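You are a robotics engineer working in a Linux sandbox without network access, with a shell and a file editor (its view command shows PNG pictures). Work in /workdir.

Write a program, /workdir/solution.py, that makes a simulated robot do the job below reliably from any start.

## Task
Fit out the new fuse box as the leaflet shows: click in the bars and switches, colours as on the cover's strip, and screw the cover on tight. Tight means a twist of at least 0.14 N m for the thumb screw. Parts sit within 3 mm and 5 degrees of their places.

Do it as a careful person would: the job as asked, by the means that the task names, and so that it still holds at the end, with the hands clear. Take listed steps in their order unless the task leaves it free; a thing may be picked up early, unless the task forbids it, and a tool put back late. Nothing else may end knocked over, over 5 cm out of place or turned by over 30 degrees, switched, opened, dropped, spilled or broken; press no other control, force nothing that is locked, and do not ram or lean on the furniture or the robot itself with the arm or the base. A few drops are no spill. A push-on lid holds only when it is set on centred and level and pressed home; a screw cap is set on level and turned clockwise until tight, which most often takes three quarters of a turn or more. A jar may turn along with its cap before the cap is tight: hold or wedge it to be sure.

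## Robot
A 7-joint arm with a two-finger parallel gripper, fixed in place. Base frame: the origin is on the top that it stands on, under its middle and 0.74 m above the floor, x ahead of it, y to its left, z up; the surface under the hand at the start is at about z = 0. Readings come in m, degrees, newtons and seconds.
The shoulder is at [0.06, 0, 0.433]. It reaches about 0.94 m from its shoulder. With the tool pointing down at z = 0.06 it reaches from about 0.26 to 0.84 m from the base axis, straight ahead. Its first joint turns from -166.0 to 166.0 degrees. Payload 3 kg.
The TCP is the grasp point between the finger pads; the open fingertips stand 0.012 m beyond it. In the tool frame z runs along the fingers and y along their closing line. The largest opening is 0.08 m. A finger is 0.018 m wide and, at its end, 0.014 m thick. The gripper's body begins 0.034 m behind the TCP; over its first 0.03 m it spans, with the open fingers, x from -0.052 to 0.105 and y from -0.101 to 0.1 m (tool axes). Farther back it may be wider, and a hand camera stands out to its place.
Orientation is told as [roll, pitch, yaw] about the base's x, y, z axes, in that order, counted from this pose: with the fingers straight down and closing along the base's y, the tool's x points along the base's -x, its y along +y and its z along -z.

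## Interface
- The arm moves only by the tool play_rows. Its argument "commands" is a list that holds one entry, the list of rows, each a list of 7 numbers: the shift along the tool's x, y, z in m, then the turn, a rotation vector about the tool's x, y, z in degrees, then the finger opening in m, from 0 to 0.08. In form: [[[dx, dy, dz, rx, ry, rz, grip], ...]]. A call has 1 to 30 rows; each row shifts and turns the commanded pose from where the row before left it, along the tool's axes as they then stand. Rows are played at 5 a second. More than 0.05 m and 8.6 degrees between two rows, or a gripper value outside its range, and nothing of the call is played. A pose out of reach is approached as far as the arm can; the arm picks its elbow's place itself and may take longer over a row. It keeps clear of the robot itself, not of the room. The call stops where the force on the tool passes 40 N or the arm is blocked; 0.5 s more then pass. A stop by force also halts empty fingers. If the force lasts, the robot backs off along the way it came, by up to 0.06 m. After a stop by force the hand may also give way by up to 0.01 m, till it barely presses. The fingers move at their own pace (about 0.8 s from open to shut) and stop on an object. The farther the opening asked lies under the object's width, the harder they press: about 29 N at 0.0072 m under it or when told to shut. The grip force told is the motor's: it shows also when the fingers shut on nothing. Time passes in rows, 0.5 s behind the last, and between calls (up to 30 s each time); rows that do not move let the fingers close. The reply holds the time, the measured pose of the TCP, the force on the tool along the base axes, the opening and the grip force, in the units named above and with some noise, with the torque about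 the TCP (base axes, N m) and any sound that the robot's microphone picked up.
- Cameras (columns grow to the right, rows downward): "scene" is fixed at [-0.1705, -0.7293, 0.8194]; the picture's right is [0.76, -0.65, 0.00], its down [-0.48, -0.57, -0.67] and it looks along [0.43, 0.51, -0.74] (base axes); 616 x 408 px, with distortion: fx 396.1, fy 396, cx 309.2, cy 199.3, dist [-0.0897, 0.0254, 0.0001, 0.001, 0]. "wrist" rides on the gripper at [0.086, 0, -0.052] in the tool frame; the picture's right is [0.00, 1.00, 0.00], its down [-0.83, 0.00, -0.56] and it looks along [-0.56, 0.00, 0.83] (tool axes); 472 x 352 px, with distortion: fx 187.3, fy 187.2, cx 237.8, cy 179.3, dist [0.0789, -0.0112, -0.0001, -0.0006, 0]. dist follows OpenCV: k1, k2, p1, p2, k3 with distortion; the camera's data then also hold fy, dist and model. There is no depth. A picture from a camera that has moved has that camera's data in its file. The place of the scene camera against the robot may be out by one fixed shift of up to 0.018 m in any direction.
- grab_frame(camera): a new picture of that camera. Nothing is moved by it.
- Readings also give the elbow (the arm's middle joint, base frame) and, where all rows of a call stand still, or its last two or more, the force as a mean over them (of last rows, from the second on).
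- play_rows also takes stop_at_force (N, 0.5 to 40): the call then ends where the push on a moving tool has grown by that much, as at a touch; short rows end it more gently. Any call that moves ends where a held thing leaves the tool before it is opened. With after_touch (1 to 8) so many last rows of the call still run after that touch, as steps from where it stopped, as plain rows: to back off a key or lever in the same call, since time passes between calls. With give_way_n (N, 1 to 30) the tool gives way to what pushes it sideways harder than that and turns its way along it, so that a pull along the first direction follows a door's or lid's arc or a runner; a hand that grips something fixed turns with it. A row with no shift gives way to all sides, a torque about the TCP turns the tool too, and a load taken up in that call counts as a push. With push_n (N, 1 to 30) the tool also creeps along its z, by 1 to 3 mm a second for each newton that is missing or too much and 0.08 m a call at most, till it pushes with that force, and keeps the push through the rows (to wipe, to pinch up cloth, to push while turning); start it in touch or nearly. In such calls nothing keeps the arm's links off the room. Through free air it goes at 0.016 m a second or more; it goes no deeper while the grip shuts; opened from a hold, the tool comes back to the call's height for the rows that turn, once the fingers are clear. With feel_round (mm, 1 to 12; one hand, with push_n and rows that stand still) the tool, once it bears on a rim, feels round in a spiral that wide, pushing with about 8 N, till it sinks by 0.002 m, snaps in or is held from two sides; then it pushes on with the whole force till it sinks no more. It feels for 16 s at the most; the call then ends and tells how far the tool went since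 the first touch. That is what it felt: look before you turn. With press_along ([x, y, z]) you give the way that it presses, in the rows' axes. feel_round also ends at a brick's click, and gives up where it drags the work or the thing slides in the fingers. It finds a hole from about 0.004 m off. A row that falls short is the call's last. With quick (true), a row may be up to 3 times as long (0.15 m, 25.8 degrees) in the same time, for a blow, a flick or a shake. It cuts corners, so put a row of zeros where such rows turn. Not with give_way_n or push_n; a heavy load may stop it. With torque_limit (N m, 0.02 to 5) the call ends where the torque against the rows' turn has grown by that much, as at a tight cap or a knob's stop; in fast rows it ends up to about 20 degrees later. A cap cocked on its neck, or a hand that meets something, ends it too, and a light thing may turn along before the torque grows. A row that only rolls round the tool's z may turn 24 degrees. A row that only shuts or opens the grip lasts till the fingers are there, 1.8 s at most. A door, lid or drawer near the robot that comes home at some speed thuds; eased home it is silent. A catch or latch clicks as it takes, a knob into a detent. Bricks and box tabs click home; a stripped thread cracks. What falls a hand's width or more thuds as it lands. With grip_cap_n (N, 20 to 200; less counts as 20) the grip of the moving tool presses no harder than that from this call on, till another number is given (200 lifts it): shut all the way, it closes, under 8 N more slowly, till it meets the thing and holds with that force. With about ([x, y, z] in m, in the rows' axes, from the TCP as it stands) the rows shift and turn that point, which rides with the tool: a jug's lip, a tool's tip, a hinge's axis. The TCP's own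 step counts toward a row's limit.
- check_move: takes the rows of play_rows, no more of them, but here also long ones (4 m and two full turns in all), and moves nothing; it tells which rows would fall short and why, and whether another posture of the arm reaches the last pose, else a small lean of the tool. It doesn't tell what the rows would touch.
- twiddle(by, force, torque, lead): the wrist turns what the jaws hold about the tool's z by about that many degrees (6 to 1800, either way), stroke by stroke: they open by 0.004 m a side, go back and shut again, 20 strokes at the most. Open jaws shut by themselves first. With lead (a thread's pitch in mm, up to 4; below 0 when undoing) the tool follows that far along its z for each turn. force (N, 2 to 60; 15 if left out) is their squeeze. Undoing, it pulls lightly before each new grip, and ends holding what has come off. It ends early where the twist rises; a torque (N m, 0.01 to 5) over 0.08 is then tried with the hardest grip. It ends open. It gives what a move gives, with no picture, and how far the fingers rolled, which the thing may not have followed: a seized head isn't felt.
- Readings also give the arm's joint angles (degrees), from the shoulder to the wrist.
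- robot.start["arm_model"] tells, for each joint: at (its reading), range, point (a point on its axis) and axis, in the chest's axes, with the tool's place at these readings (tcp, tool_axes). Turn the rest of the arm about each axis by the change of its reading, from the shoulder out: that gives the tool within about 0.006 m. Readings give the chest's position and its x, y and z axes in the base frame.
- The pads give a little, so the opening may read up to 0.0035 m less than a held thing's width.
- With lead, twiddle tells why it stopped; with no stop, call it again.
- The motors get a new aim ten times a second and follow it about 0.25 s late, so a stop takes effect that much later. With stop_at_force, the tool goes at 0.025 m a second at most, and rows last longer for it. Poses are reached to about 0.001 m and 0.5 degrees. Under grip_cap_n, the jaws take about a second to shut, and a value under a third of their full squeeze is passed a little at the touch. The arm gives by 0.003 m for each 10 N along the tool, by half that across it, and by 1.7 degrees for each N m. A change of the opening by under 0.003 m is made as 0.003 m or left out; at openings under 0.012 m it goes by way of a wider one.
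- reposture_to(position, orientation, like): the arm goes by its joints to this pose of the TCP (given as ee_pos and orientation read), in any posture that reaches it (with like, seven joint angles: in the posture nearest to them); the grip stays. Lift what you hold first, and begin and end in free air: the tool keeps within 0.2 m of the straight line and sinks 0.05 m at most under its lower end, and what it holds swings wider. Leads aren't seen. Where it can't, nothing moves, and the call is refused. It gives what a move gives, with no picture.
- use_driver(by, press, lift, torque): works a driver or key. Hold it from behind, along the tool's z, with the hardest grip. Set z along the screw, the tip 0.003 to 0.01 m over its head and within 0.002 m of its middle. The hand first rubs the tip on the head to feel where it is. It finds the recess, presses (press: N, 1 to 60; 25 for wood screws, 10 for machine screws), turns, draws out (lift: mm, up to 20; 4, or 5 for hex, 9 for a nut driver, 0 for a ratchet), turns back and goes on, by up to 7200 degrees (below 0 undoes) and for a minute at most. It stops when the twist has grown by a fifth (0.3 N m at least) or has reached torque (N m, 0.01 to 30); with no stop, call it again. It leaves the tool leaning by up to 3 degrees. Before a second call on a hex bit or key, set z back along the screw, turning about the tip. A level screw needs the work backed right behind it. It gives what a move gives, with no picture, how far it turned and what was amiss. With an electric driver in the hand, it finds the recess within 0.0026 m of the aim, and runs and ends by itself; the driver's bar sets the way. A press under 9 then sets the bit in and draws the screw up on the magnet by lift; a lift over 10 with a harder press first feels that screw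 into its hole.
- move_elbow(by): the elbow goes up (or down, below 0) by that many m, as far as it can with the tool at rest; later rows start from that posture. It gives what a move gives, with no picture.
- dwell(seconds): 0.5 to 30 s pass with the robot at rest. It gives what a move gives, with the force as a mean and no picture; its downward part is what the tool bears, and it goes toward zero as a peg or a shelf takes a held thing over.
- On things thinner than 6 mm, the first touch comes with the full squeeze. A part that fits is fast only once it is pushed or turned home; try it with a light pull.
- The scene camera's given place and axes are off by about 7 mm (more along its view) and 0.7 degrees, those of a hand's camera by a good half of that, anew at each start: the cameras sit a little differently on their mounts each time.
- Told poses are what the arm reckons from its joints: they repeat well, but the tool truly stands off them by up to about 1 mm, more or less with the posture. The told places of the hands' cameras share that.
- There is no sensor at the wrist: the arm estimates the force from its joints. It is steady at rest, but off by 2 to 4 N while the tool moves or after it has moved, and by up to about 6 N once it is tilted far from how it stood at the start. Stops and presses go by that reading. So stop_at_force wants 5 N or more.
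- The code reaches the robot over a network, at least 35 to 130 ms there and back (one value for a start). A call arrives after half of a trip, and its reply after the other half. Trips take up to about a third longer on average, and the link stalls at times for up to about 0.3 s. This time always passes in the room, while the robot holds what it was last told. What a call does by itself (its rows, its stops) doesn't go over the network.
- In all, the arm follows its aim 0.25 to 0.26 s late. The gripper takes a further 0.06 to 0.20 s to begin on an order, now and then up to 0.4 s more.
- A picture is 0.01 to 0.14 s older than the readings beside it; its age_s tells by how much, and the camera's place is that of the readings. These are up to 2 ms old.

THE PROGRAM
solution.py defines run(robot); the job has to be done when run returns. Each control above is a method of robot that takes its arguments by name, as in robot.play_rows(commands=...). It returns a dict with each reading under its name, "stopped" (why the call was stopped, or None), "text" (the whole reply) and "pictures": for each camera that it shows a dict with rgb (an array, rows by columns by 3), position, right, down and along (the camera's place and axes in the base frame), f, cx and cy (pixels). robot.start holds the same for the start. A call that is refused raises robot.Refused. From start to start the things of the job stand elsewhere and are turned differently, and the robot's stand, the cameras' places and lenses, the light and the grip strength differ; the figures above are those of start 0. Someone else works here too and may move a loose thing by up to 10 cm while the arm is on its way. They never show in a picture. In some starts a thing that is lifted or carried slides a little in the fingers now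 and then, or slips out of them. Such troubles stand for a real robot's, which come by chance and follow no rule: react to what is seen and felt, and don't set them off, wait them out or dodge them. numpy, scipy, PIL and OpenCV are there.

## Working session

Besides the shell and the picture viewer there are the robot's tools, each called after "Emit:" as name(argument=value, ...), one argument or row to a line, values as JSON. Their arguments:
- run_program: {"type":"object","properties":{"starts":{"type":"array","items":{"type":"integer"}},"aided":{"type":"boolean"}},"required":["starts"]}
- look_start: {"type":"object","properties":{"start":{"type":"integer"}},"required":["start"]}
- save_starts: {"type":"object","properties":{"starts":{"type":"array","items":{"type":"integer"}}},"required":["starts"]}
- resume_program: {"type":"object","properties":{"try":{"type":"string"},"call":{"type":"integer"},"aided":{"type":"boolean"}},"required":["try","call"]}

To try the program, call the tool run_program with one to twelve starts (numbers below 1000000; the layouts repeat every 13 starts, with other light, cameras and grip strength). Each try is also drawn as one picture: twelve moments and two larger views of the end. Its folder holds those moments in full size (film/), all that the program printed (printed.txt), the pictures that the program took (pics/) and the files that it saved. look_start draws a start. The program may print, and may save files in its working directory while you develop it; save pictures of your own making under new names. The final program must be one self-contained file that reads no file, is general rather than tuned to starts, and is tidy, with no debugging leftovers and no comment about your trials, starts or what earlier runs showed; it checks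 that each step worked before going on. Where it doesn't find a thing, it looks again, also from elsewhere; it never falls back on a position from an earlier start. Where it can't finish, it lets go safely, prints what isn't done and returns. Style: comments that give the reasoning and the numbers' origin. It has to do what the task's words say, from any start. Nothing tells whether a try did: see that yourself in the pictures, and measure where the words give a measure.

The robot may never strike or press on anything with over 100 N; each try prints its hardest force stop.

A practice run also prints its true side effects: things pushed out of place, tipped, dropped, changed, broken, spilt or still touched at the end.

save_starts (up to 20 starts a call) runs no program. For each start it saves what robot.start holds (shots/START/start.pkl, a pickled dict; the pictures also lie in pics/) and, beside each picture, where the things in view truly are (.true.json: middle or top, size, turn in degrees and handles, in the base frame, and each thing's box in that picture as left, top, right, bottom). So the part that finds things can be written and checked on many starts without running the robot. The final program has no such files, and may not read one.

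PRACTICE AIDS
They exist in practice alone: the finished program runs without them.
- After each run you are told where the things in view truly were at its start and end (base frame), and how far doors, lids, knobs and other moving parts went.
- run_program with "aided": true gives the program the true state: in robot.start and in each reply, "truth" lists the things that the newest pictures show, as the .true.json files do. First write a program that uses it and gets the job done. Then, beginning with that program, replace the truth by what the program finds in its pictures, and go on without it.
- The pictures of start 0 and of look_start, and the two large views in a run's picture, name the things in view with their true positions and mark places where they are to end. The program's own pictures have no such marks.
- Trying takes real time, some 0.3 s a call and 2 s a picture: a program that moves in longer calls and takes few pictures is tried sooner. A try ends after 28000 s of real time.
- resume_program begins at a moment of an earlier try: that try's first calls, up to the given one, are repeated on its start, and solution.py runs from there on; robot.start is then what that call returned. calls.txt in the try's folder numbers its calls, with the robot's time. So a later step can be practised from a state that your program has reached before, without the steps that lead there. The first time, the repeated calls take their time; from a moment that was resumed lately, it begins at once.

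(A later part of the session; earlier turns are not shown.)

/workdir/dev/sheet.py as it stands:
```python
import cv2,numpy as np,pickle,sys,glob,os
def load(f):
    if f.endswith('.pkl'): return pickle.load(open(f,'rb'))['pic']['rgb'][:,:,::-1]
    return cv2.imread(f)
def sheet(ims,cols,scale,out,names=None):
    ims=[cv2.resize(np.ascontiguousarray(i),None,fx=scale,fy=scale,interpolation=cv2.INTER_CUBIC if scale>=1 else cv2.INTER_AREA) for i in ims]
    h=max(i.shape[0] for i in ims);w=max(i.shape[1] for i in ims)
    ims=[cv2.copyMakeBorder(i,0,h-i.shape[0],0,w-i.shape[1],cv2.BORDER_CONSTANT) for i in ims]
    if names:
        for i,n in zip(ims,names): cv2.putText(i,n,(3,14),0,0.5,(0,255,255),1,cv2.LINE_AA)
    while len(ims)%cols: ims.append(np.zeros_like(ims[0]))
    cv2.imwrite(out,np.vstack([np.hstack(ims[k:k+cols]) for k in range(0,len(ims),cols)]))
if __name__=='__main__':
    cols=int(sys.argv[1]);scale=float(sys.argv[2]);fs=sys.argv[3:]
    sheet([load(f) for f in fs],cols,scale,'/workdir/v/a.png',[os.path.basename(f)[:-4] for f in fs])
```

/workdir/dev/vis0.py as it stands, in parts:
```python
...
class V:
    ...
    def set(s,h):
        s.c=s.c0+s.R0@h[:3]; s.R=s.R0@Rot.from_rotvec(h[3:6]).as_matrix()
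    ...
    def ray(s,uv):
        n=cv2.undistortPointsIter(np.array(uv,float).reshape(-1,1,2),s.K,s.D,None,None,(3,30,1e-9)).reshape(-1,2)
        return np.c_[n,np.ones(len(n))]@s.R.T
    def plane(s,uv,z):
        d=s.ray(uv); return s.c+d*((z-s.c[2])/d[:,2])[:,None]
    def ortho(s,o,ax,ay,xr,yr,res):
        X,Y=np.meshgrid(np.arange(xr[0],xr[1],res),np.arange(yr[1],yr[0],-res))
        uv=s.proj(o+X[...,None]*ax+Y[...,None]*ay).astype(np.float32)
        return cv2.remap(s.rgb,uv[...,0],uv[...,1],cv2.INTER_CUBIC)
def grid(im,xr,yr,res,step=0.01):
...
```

View /workdir/v/a.png

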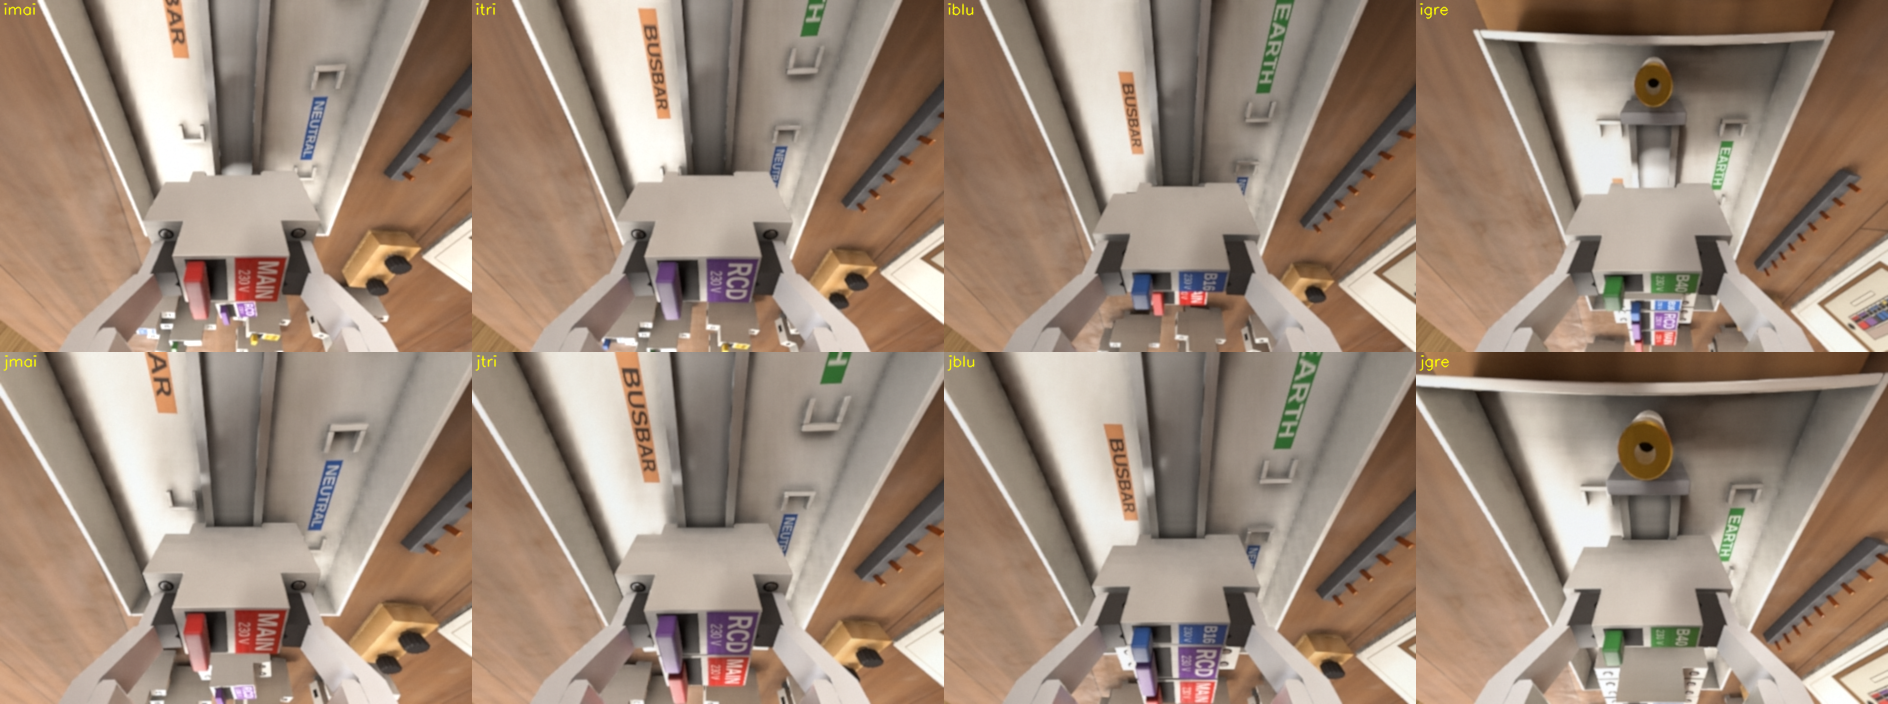

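```bash
cd /workdir
python3 - <<'EOF'
import sys; sys.path.insert(0,'/workdir/dev')
from vis0 import *
from sheet import sheet
h=np.load('/workdir/dev/h11b.npy')
ims=[]
v=V('/workdir/runs/009_start11/iblu.pkl');v.set(h)
R=Rot.from_euler('xyz',v.d['ori'],degrees=True).as_matrix()@np.diag([-1,1,-1.]);p=np.array(v.d['ee'])
xr=(-.07,.07);yr=(-.04,.065)
ims.append(grid(v.ortho(p+R[:,0]*.009,R[:,1],R[:,2],xr,yr,.0002),xr,yr,.0002))
v=V('/workdir/runs/005_start11/sm00.pkl');v.set(h)
xr=(-.04,.09);yr=(-.05,.055)
ims.append(grid(v.ortho(np.array([.535,.451,.0225]),np.array([1,0,0]),np.array([0,1,0]),xr,yr,.0002),xr,yr,.0002))
d=pickle.load(open(f'/workdir/shots/1/start.pkl','rb'));pickle.dump(dict(pic=d['pictures']['wrist']),open('/tmp/t.pkl','wb'));v=V('/tmp/t.pkl')
print(v.plane([(85,143),(312,134)],0))
v2=V('/workdir/runs/003_start1/leaf0.pkl')
ims.append(v2.rgb[:,:,::-1])
sheet(ims,3,.9,'/workdir/v/a.png')
v3=V('/workdir/runs/003_start1/leaf3.pkl');v1=V('/workdir/runs/003_start1/leaf1.pkl')
def tri(obs):
    A=0;b=0
    for v,uv in obs:
        d=v.ray([uv])[0];d/=np.linalg.norm(d);M=np.eye(3)-np.outer(d,d);A=A+M;b=b+M@v.c
    return np.linalg.solve(A,b)
f=lambda x,y:(471-x/2,351-(100+y/2))
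print('top left',tri([(v3,f(251,118)),(v,(351,344))]))
d=v1.ray([f(1549-944,111)])[0];print(v1.c,d, v1.c+d*(.33-v1.c[2])/d[2])
for vv,pts in ((v3,[f(100,328),f(200,326)]),(v1,[f(1700-944,316),f(1850-944,310)])): print('wall',vv.plane(pts,0))
EOF
```

```text
[[ 0.54010052 -0.26716514  0.        ]
 [ 0.52044222  0.15683307  0.        ]]
top left [0.55544173 0.0927755  0.29566158]
[ 0.4504 -0.17    0.3294] [ 0.96720264 -0.36220705 -0.27282517] [ 0.44827292 -0.16920343  0.33      ]
wall [[0.77448464 0.4159538  0.        ]
 [0.77198607 0.3149832  0.        ]]
wall [[ 0.78868841 -0.48509252  0.        ]
 [ 0.80563329 -0.65047695  0.        ]]
```

View /workdir/v/a.png

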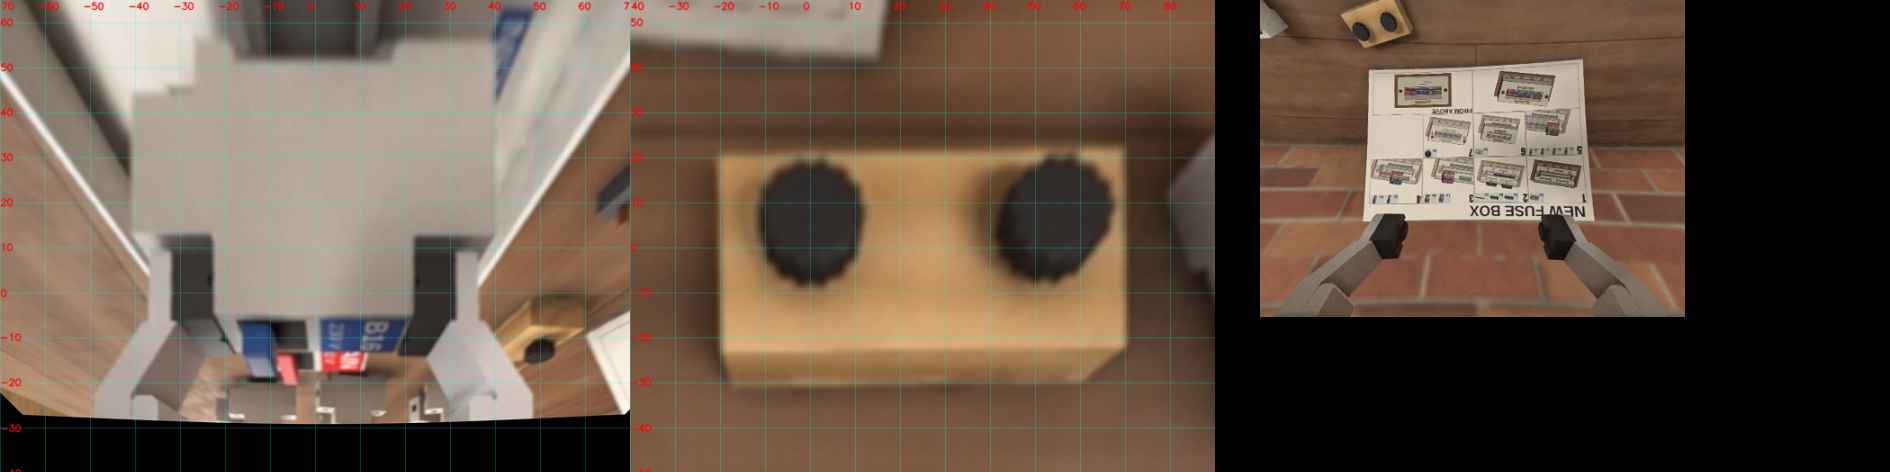

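```bash
cd /workdir && ls && cat dev/base.py && ls dev runs
```

```text
dev
pics
runs
shots
solution.py
start0
v
import math, pickle
import numpy as np, cv2
from scipy.spatial.transform import Rotation as Rot
DOWN = np.diag([-1.0, 1.0, -1.0])
CAM_P = np.array([0.086, 0, -0.052])
def rpy(r,p,y): return Rot.from_euler('xyz',[r,p,y],degrees=True).as_matrix()@DOWN
class Arm:
    def __init__(s, robot):
        s.r=robot; s.last=robot.start; s.grip=s.last['width']; s.n=0
    @property
    def p(s): return np.array(s.last['ee_pos'],float)
    @property
    def R(s): return rpy(*s.last['orientation'])
    def rows(s,p0,R0,p1,R1,grip,step=0.045,turn=8.0):
        rv=Rot.from_matrix(R0.T@R1).as_rotvec(degrees=True)
        n=max(1,math.ceil(np.linalg.norm(p1-p0)/step),math.ceil(np.linalg.norm(rv)/turn))
        out=[];R=R0
        for i in range(n):
            out.append([*map(float,R.T@(p1-p0)/n),*map(float,rv/n),float(grip)])
            R=R@Rot.from_rotvec(rv/n,degrees=True).as_matrix()
        return out
    def play(s,rows,**k):
        for i in range(0,len(rows),30):
            s.last=s.r.play_rows(commands=[rows[i:i+30]],**k)
            if s.last['stopped']: break
        return s.last
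    def go(s,p,R=None,grip=None,step=0.045,turn=8.0,**k):
        R=s.R if R is None else R
        if grip is not None: s.grip=grip
        p=np.array(p,float)
        s.play(s.rows(s.p,s.R,p,R,s.grip,step,turn),**k)
        print('go',np.round(p,4),'->',s.last['ee_pos'],s.last['orientation'],'F',s.last['ft_force'],'w',s.last['width'],'stop',s.last['stopped'],'t',s.last['clock'])
        return s.last
    def cam(s,c,R,**k):
        return s.go(np.array(c)-R@CAM_P,R,**k)
    def shot(s,name,cam='wrist'):
        r=s.r.grab_frame(camera=cam)
        pic=dict(r['pictures'][cam]); 
        pickle.dump(dict(pic=pic,ee=s.last['ee_pos'],ori=s.last['orientation'],truth=r.get('truth'),width=s.last['width']),open(name+'.pkl','wb'))
        return pic
def RZ(a): return Rot.from_euler('z',a,degrees=True).as_matrix()
def view(a,target,dist,yaw,pitch,name,off=10):
    R=RZ(yaw)@rpy(0,pitch,0)
    ang=math.radians(34.2-off)
    d=R@np.array([-math.sin(ang),0,math.cos(ang)])
    c=np.array(target)-dist*d
    p=c-R@CAM_P
    dy=(yaw-a.last['orientation'][2]+180)%360-180
    a.go(p,R)
    a.last=a.r.dwell(seconds=0.5)
    a.shot(name)
def thing(robot,name,k=0):
    t=[x for x in robot.start['truth'] if x['name']==name][k]
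    return np.array(t['centre']),t['yaw']
def say(r,tag=''):
    t=' | '.join(l for l in r['text'].split('\n') if not l.startswith(('chest','elbow','joint','stops so')))
    print('  >',tag,t.replace('the force on the tool changed by as much as was asked; the commanded pose now lies on the row\'s line, as far along as the tool got','FORCE'))
    return r
def still(a,n,**k):
    a.last=a.r.play_rows(commands=[[[0,0,0,0,0,0,a.grip]]*n],**k); return a.last
dev:
base.py
boxpar.pkl
c1.py
c2.py
c3.py
e1.py
e2.py
e3.py
e4.py
e5.py
e6.py
e7.py
h11.npy
h11b.npy
sheet.py
vis0.py

runs:
002_start2
003_start1
004_start1
005_start11
006_start11
007_start1
008_start11
009_start11
```

```bash
cd /workdir && cat dev/vis0.py dev/c2.py dev/c3.py
```

```text
import numpy as np, cv2, pickle, glob, math
from scipy.spatial.transform import Rotation as Rot
from scipy.optimize import least_squares
def RZ(a): return Rot.from_euler('z',a,degrees=True).as_matrix()
class V:
    def __init__(s,f):
        d=pickle.load(open(f,'rb')); p=d['pic']; s.d=d; s.name=f.split('/')[-1][:-4]
        s.rgb=p['rgb']; s.c0=np.array(p['position'],float)
        R=np.array([p['right'],p['down'],p['along']],float).T
        u,_,vt=np.linalg.svd(R); s.R0=u@vt
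        s.K=np.array([[p['f'],0,p['cx']],[0,p['fy'],p['cy']],[0,0,1.]]); s.D=np.array(p['dist'],float)
        s.set(np.zeros(6))
    def set(s,h):
        s.c=s.c0+s.R0@h[:3]; s.R=s.R0@Rot.from_rotvec(h[3:6]).as_matrix()
    def proj(s,P):
        q=(np.asarray(P,float)-s.c)@s.R; z=np.maximum(q[...,2],1e-3); x=q[...,0]/z;y=q[...,1]/z
        r2=np.minimum(x*x+y*y,4);k1,k2,p1,p2,_=s.D; f=1+k1*r2+k2*r2*r2
        return np.stack([s.K[0,0]*(x*f+2*p1*x*y+p2*(r2+2*x*x))+s.K[0,2],s.K[1,1]*(y*f+p1*(r2+2*y*y)+2*p2*x*y)+s.K[1,2]],-1)
    def ray(s,uv):
        n=cv2.undistortPointsIter(np.array(uv,float).reshape(-1,1,2),s.K,s.D,None,None,(3,30,1e-9)).reshape(-1,2)
        return np.c_[n,np.ones(len(n))]@s.R.T
    def plane(s,uv,z):
        d=s.ray(uv); return s.c+d*((z-s.c[2])/d[:,2])[:,None]
    def ortho(s,o,ax,ay,xr,yr,res):
        X,Y=np.meshgrid(np.arange(xr[0],xr[1],res),np.arange(yr[1],yr[0],-res))
        uv=s.proj(o+X[...,None]*ax+Y[...,None]*ay).astype(np.float32)
        return cv2.remap(s.rgb,uv[...,0],uv[...,1],cv2.INTER_CUBIC)
def grid(im,xr,yr,res,step=0.01):
    im=np.ascontiguousarray(im[:,:,::-1]); o=im.copy()
    for x in np.arange(math.ceil(xr[0]/step)*step,xr[1],step):
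        u=int(round((x-xr[0])/res)); cv2.line(o,(u,0),(u,im.shape[0]),(255,255,0),1)
    for y in np.arange(math.ceil(yr[0]/step)*step,yr[1],step):
        v=int(round((yr[1]-y)/res)); cv2.line(o,(0,v),(im.shape[1],v),(255,255,0),1)
    im=cv2.addWeighted(im,.75,o,.25,0)
    for x in np.arange(math.ceil(xr[0]/step)*step,xr[1],step):
        cv2.putText(im,f'{x*1000:.0f}',(int((x-xr[0])/res)-8,10),0,.35,(0,0,255),1,cv2.LINE_AA)
    for y in np.arange(math.ceil(yr[0]/step)*step,yr[1],step):
        cv2.putText(im,f'{y*1000:.0f}',(0,int((yr[1]-y)/res)+4),0,.35,(0,0,255),1,cv2.LINE_AA)
    return im
def seg(a,b,n=None,pol=0):
    return (np.array(a,float),np.array(b,float),n,pol)
def rect(x0,x1,y0,y1,z,pol=0):
    c=[(x0,y0,z),(x1,y0,z),(x1,y1,z),(x0,y1,z)]
    return [seg(c[i],c[(i+1)%4],None,pol) for i in range(4)]
def circ(x,y,z,r,n=12,pol=0):
    t=np.linspace(0,2*np.pi,n+1); r=r/np.cos(np.pi/n); P=np.c_[x+r*np.cos(t),y+r*np.sin(t),np.full(n+1,z)]
    return [seg(P[i],P[i+1],1,pol) for i in range(n)]
def counts(E,sp): return [e[2] or max(1,int(np.linalg.norm(e[1]-e[0])/sp)) for e in E]
def sample(E,ns):
    P=[];T=[]
    for (a,b,_,_),n in zip(E,ns):
        t=(np.arange(n)+.5)/n; t=.5+(t-.5)*.92
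        P.append(a+t[:,None]*(b-a)); T.append(np.tile((b-a)/np.linalg.norm(b-a),(n,1)))
    return np.vstack(P),np.vstack(T)
def hidden(c,P,solids,eps=.4):
    d=c-P; L=np.linalg.norm(d,axis=1,keepdims=True); d=d/L; d[abs(d)<1e-9]=1e-9
    S=np.array(solids,float).reshape(-1,3,2); lo=S[:,:,0]+eps*.25; hi=S[:,:,1]-eps*.25
    t0=(lo[None]-P[:,None])/d[:,None]; t1=(hi[None]-P[:,None])/d[:,None]
    tn=np.minimum(t0,t1).max(2); tf=np.maximum(t0,t1).min(2)
    return ((tf>np.maximum(tn,eps))).any(1)
def handmask(uv):
    u,v=uv[:,0],uv[:,1]
    return (v>228)&((u<175)|(u>300))|(v>330)
def search(v,uv,nrm,r,pol):
    if not hasattr(v,'f'): v.f=(v.rgb.astype(np.float32)/255)
    s=np.arange(-r-1.5,r+1.51,.5); t=np.c_[-nrm[:,1],nrm[:,0]]
    prof=0
    for k in (-1,0,1):
        q=(uv[:,None]+s[None,:,None]*nrm[:,None]+k*t[:,None]).astype(np.float32)
        prof=prof+cv2.remap(v.f,q[...,0],q[...,1],cv2.INTER_CUBIC)/3
    d=prof[:,2:]-prof[:,:-2]; g=np.linalg.norm(d,axis=2)*np.where(d.sum(2)*pol[:,None]<0,0,1); s=s[1:-1]
    pk=(g[:,1:-1]>=g[:,2:])&(g[:,1:-1]>g[:,:-2]); sc=np.where(pk,g[:,1:-1]*np.exp(-.5*(s[1:-1]/(r*.6))**2),0)
    i=sc.argmax(1)+1; k=np.arange(len(i)); a,b,c=g[k,i-1],g[k,i],g[k,i+1]
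    off=s[i]+.25*(a-c)/np.minimum(a-2*b+c,-1e-6)
    return off,np.where(sc.max(1)>0,b,0)
def fit(vs,model,par,free,pose,h,radii=(5,4,3,2,2),fit_h=False,sp=4,thr=.04,fit_pose=(0,1,3),extra=None):
    """par in mm; pose=(x,y,z,yaw) in mm/deg"""
    par=dict(par);pose=np.array(pose,float);h=np.array(h,float);fp=list(fit_pose)
    ns=counts(model(par)[0],sp);pol=np.repeat([e[3] for e in model(par)[0]],ns)
    def unpack(x):
        p=dict(par);p.update(zip(free,x[:len(free)]));po=pose.copy();po[fp]=x[len(free):len(free)+len(fp)]
        return p,po,(x[-6:]*np.r_[[1e-3]*3,[np.pi/180]*3] if fit_h else h)
    x=np.r_[[par[k] for k in free],pose[fp],h/np.r_[[1e-3]*3,[np.pi/180]*3] if fit_h else []];x0=x.copy()
    for r in radii:
        p,po,hh=unpack(x);E,S=model(p);P,T=sample(E,ns);R=RZ(po[3]);W=(P@R.T+po[:3])/1000;obs=[]
        for v in vs:
            v.set(hh);uv=v.proj(W);t=v.proj(W+T@R.T*1e-3)-uv;tl=np.linalg.norm(t,axis=1);n=np.c_[t[:,1],-t[:,0]]/np.maximum(tl,1e-9)[:,None]
            ok=~hidden((v.c*1000-po[:3])@R,P,S)&~handmask(uv)&(uv>4).all(1)&(uv[:,0]<467)&(uv[:,1]<347)&(((W-v.c)@v.R)[:,2]>.02)&(tl>.2)
            i=np.nonzero(ok)[0]
            if len(i)==0: obs.append((i,uv[i],n[i]));continue
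            off,g=search(v,uv[i],n[i],r,pol[i]);k=g>thr;i=i[k];obs.append((i,uv[i]+off[k,None]*n[i],n[i]))
        def res(x):
            p,po,hh=unpack(x);P,_=sample(model(p)[0],ns);W=(P@RZ(po[3]).T+po[:3])/1000;o=[]
            for v,(i,q,n) in zip(vs,obs):
                v.set(hh);o.append(((v.proj(W[i])-q)*n).sum(1))
            return np.concatenate(o+[(x-x0)*.05])
        s=least_squares(res,x,loss='cauchy',f_scale=max(.4,r/5),max_nfev=12,diff_step=None);x=s.x
    p,po,hh=unpack(x);print('n',len(s.fun),'med',np.median(abs(s.fun)).round(3),'pose',po.round(2),'h',(hh[:3]*1000).round(2),np.degrees(hh[3:]).round(2))
    print({k:round(float(p[k]),2) for k in free})
    return p,po,hh
def draw(v,model,p,po,sc=3,crop=None):
    E,S=model(p);P,T=sample(E,[max(3,n) for n in counts(E,1.5)]);R=RZ(po[3]);W=(P@R.T+po[:3])/1000
    uv=v.proj(W)[~hidden((v.c*1000-po[:3])@R,P,S)]
    im=cv2.resize(np.ascontiguousarray(v.rgb[:,:,::-1]),None,fx=sc,fy=sc,interpolation=cv2.INTER_CUBIC)
    for q in (uv+.5)*sc-.5: cv2.circle(im,(int(q[0]*8),int(q[1]*8)),7,(255,0,255),-1,cv2.LINE_AA,3)
    if crop:
        c=(np.median(uv,0)*sc).astype(int); im=cv2.getRectSubPix(im,(crop,crop),(float(c[0]),float(c[1])))
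    return im
import sys; sys.path.insert(0,'/workdir/dev')
from vis0 import *
vs=[V(f) for f in sorted(glob.glob('/workdir/runs/005_start11/box*.pkl'))]
h=np.load('/workdir/dev/h11.npy')
def box(p):
    g=type('o',(),p);E=[];S=[]
    E+=rect(-g.ox,g.ox,-g.oy,g.oy,g.zr,1)+rect(-g.ix,g.ix,-g.iy,g.iy,g.zr,-1)
    S+=[(-g.ox,-g.ix,-g.oy,g.oy,0,g.zr),(g.ix,g.ox,-g.oy,g.oy,0,g.zr),(-g.ox,g.ox,-g.oy,-g.iy,0,g.zr),(-g.ox,g.ox,g.iy,g.oy,0,g.zr)]
    E+=rect(-g.bx,g.bx,-g.by,g.by,g.zb)
    for s in (-1,1):
        E+=circ(s*g.px,0,g.zp,g.pr)+circ(s*g.px,0,g.zp,g.hr,8); S+=[(s*g.px-7,s*g.px+7,-7,7,0,g.zp)]
        E+=rect(s*g.lx-g.lw,s*g.lx+g.lw,g.ly-g.lh,g.ly+g.lh,g.zf)
        a,b=sorted((s*g.s0,s*g.s1));E+=rect(a,b,-g.sy,g.sy,g.zs);S+=[(a,b,-g.sy,g.sy,0,g.zs)]
        E+=[seg((-105,s*g.r0,g.zt),(105,s*g.r0,g.zt)),seg((-105,s*g.r1,g.zt),(105,s*g.r1,g.zt))]
    for cx,cy,L in ((-60,60,40),(60,60,40),(-18,-34,81)):
        for s in (-1,1):
            o=rect(cx-L-g.ce1,cx+L+g.ce1,cy-g.cw1,cy+g.cw1,g.zc,1)[2-s]; i=rect(cx-L-g.ce0,cx+L+g.ce0,cy-g.cw0,cy+g.cw0,g.zc,-1)[2-s]
            E+=[o,i]
            a,b=sorted((cx+s*(L-8),cx+s*L))
            E+=rect(a,b,cy-g.cw1,cy+g.cw1,g.zc,1)[::2]+rect(a,b,cy-g.cw0,cy+g.cw0,g.zc,-1)[::2]
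    E+=rect(g.ux-g.uw,g.ux+g.uw,g.uy-g.lh,g.uy+g.lh,g.zf);S+=[(-110,110,-g.r1,g.r1,g.zt-2,g.zt)]
    return E,S
par=dict(ce0=.7,ce1=3,cw0=6.7,cw1=9,zc=24,ox=150,oy=85,ix=147.5,iy=82.5,zr=47,bx=167.5,by=100,zb=13,px=133,zp=76,pr=8,hr=3,lx=60,lw=25,ly=60,lh=5,zf=17.6,s0=108.5,s1=117,sy=20,zs=48,r0=12.5,r1=17.5,zt=34,ux=-18,uw=30,uy=-34)
if __name__=='__main__':
    free=[k for k in par if k not in('zp',)]
    p,po,h=fit(vs,box,par,free,(338.3,250.9,1.5,5.1),h,radii=(4,3,3,2,2,2),fit_h=True,fit_pose=(0,1,2,3))
    np.save('/workdir/dev/h11b.npy',h);pickle.dump((p,po),open('/workdir/dev/boxpar.pkl','wb'))
    cv2.imwrite('/workdir/v/a.png',np.hstack([draw(vs[i],box,p,po,2) for i in (1,11)]))
import sys; sys.path.insert(0,'/workdir/dev')
from vis0 import *
from sheet import sheet
L=lambda pat,idx=None:[V(f) for i,f in enumerate(sorted(glob.glob(f'/workdir/runs/005_start11/{pat}*.pkl'))) if idx is None or i in idx]
h=np.load('/workdir/dev/h11b.npy')
def vert(xs,ys,z0,z1): return [seg((x,y,z0),(x,y,z1)) for x in xs for y in ys]
def brk(p):
    g=type('o',(),p);w=g.w
    E=rect(-w,w,-g.L,-g.n,g.zs,1)[:2]+rect(-w,w,-g.L,-g.n,g.zs,1)[3:]+rect(-w,w,g.n,g.L,g.zs,1)[1:]+rect(-w,w,-g.n,g.n,g.zn,1)
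    E+=rect(-w+g.m,w-g.m,g.l0,g.l1,g.zn,-1)+rect(-w+g.tm,w-g.tm,g.t0,g.t1,g.zt)+rect(-w+g.dm,w-g.dm,g.d0,g.d1,g.zn,-1)[1:]
    E+=vert((-w,w),(-g.L,g.L),g.z0,g.zs)
    for x in (-w,w): E+=[seg((x,g.f1,0),(x,g.L,0)),seg((x,-g.L,g.z1),(x,g.f0,g.z1)),seg((x,-16,g.z2),(x,16,g.z2))]
    for x in ((0,) if w<10 else (-9,9)):
        for y in (-g.sy,g.sy): E+=circ(x,y,g.zs,g.sr,8,-1)
    return E,[(-w,w,-g.L,g.L,0,g.zs),(-w,w,-g.n,g.n,0,g.zn),(-w+g.tm,w-g.tm,g.t0,g.t1,0,g.zt)]
par=dict(w=17.8,L=41,n=22.5,zs=46,zn=62,m=1,l0=1,l1=21.5,tm=2,t0=-17,t1=-11,zt=69.5,dm=2,d0=-17,d1=-3,z0=8,f1=18,z1=6,f0=-26,z2=6,sy=32,sr=3.5)
ims=[]
vs=L('brk',[0,1,2,3,4,5,6,7,8])
p,po,_=fit(vs,brk,par,[k for k in par if k not in('z0','f1','f0','d0')],(589,138,.6,-16),h,radii=(5,4,3,2,2,2),sp=3)
ims+=[draw(vs[i],brk,p,po,3,400) for i in (0,3,8)]
par=dict(p,w=8.9);vs=L('brk',[1,2,3,4,5,6,7])
p,po,_=fit(vs,brk,par,[k for k in par if k not in('z0','f1','f0','d0')],(660,151,.6,-3),h,radii=(4,3,2,2,2),sp=3)
ims+=[draw(vs[i],brk,p,po,3,400) for i in (6,)]
def bar(p):
    g=type('o',(),p)
    return rect(-g.L,g.L,-g.w,g.w,g.z)+rect(-g.L,g.L,-g.w,g.w,0)+vert((-g.L,g.L),(-g.w,g.w),0,g.z)+rect(-g.L2,g.L2,-g.w2,g.w2,g.z2),[(-g.L,g.L,-g.w,g.w,0,g.z),(-g.L2,g.L2,-g.w2,g.w2,0,g.z2)]
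par=dict(L=40,w=6,z=18,L2=37,w2=4,z2=28);vs=L('sm',[7,8,9,10])
p,po,_=fit(vs,bar,par,list(par),(151,447,.6,-17),h,radii=(4,3,2,2,2),sp=2,thr=.02)
ims+=[draw(vs[i],bar,p,po,3,400) for i in (0,2)]
def bus(p):
    g=type('o',(),p)
    return rect(-g.L,g.L,-g.w,g.w,g.z)+rect(-g.L,g.L,-g.w,g.w,0)+vert((-g.L,g.L),(-g.w,g.w),0,g.z)+sum([rect(18*i-2,18*i+2,-.7,.7,23) for i in range(-4,5)],[]),[(-g.L,g.L,-g.w,g.w,0,g.z)]
par=dict(L=81,w=6,z=12);vs=L('sm',[3,4,5,6])+L('box',[0,4,8,9,10,11])
p,po,_=fit(vs,bus,par,list(par),(356,420,.6,-7),h,radii=(4,3,2,2,2),sp=2,thr=.02)
ims+=[draw(vs[i],bus,p,po,3,400) for i in (1,2)]
def blk(p):
    g=type('o',(),p)
    return rect(-g.L,g.L,-g.w,g.w,g.z,1)+circ(g.a,0,g.zk,g.r,16,-1)+circ(g.b,0,g.zk,g.r,16,-1),[(-g.L,g.L,-g.w,g.w,0,g.z)]
par=dict(L=40,w=20,z=25,a=20,b=-20,zk=37,r=11);vs=L('sm',[0,1,2])+L('brk',[8,9])+L('box',[9])
p,po,_=fit(vs,blk,par,list(par),(515,450.6,.6,1),h,radii=(7,5,4,3,2,2,2),sp=2,thr=.02)
ims+=[draw(vs[i],blk,p,po,3,400) for i in (0,3)]
def cov(p):
    g=type('o',(),p)
    E=rect(-g.L,g.L,-g.w,g.w,g.z,1)+rect(-g.wx,g.wx,g.w0,g.w1,g.z,-1)+circ(g.hx,0,g.z,g.hr,8,-1)+circ(-g.hx,0,g.z,g.hr,8,-1)+rect(-g.gx,g.gx,g.g0,g.g1,g.gz)+rect(-g.sx,g.sx,g.s0,g.s1,g.z,-1)+rect(-g.dx,g.dx,g.d0,g.d1,g.z,-1)
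    return E,[(-g.gx,g.gx,g.g0,g.g1,0,g.gz)]
par=dict(L=150,w=85,z=34,wx=109,w0=-23.5,w1=23.5,hx=133,hr=3.5,gx=45,g0=-50,g1=-40,gz=50,sx=108,s0=27,s1=35,dx=45,d0=62,d1=74);vs=L('cov',[0,1,2,3,5])
p,po,_=fit(vs,cov,par,list(par),(-20,281,.6,-8),h,radii=(7,5,4,3,2,2,2),sp=3,thr=.03)
sheet(ims,5,.9,'/workdir/v/a.png');a=cv2.imread('/workdir/v/a.png');b=np.hstack([draw(vs[i],cov,p,po,2)[:560] for i in (2,4)])[:,:a.shape[1]]
cv2.imwrite('/workdir/v/a.png',np.vstack([a,b]))
```

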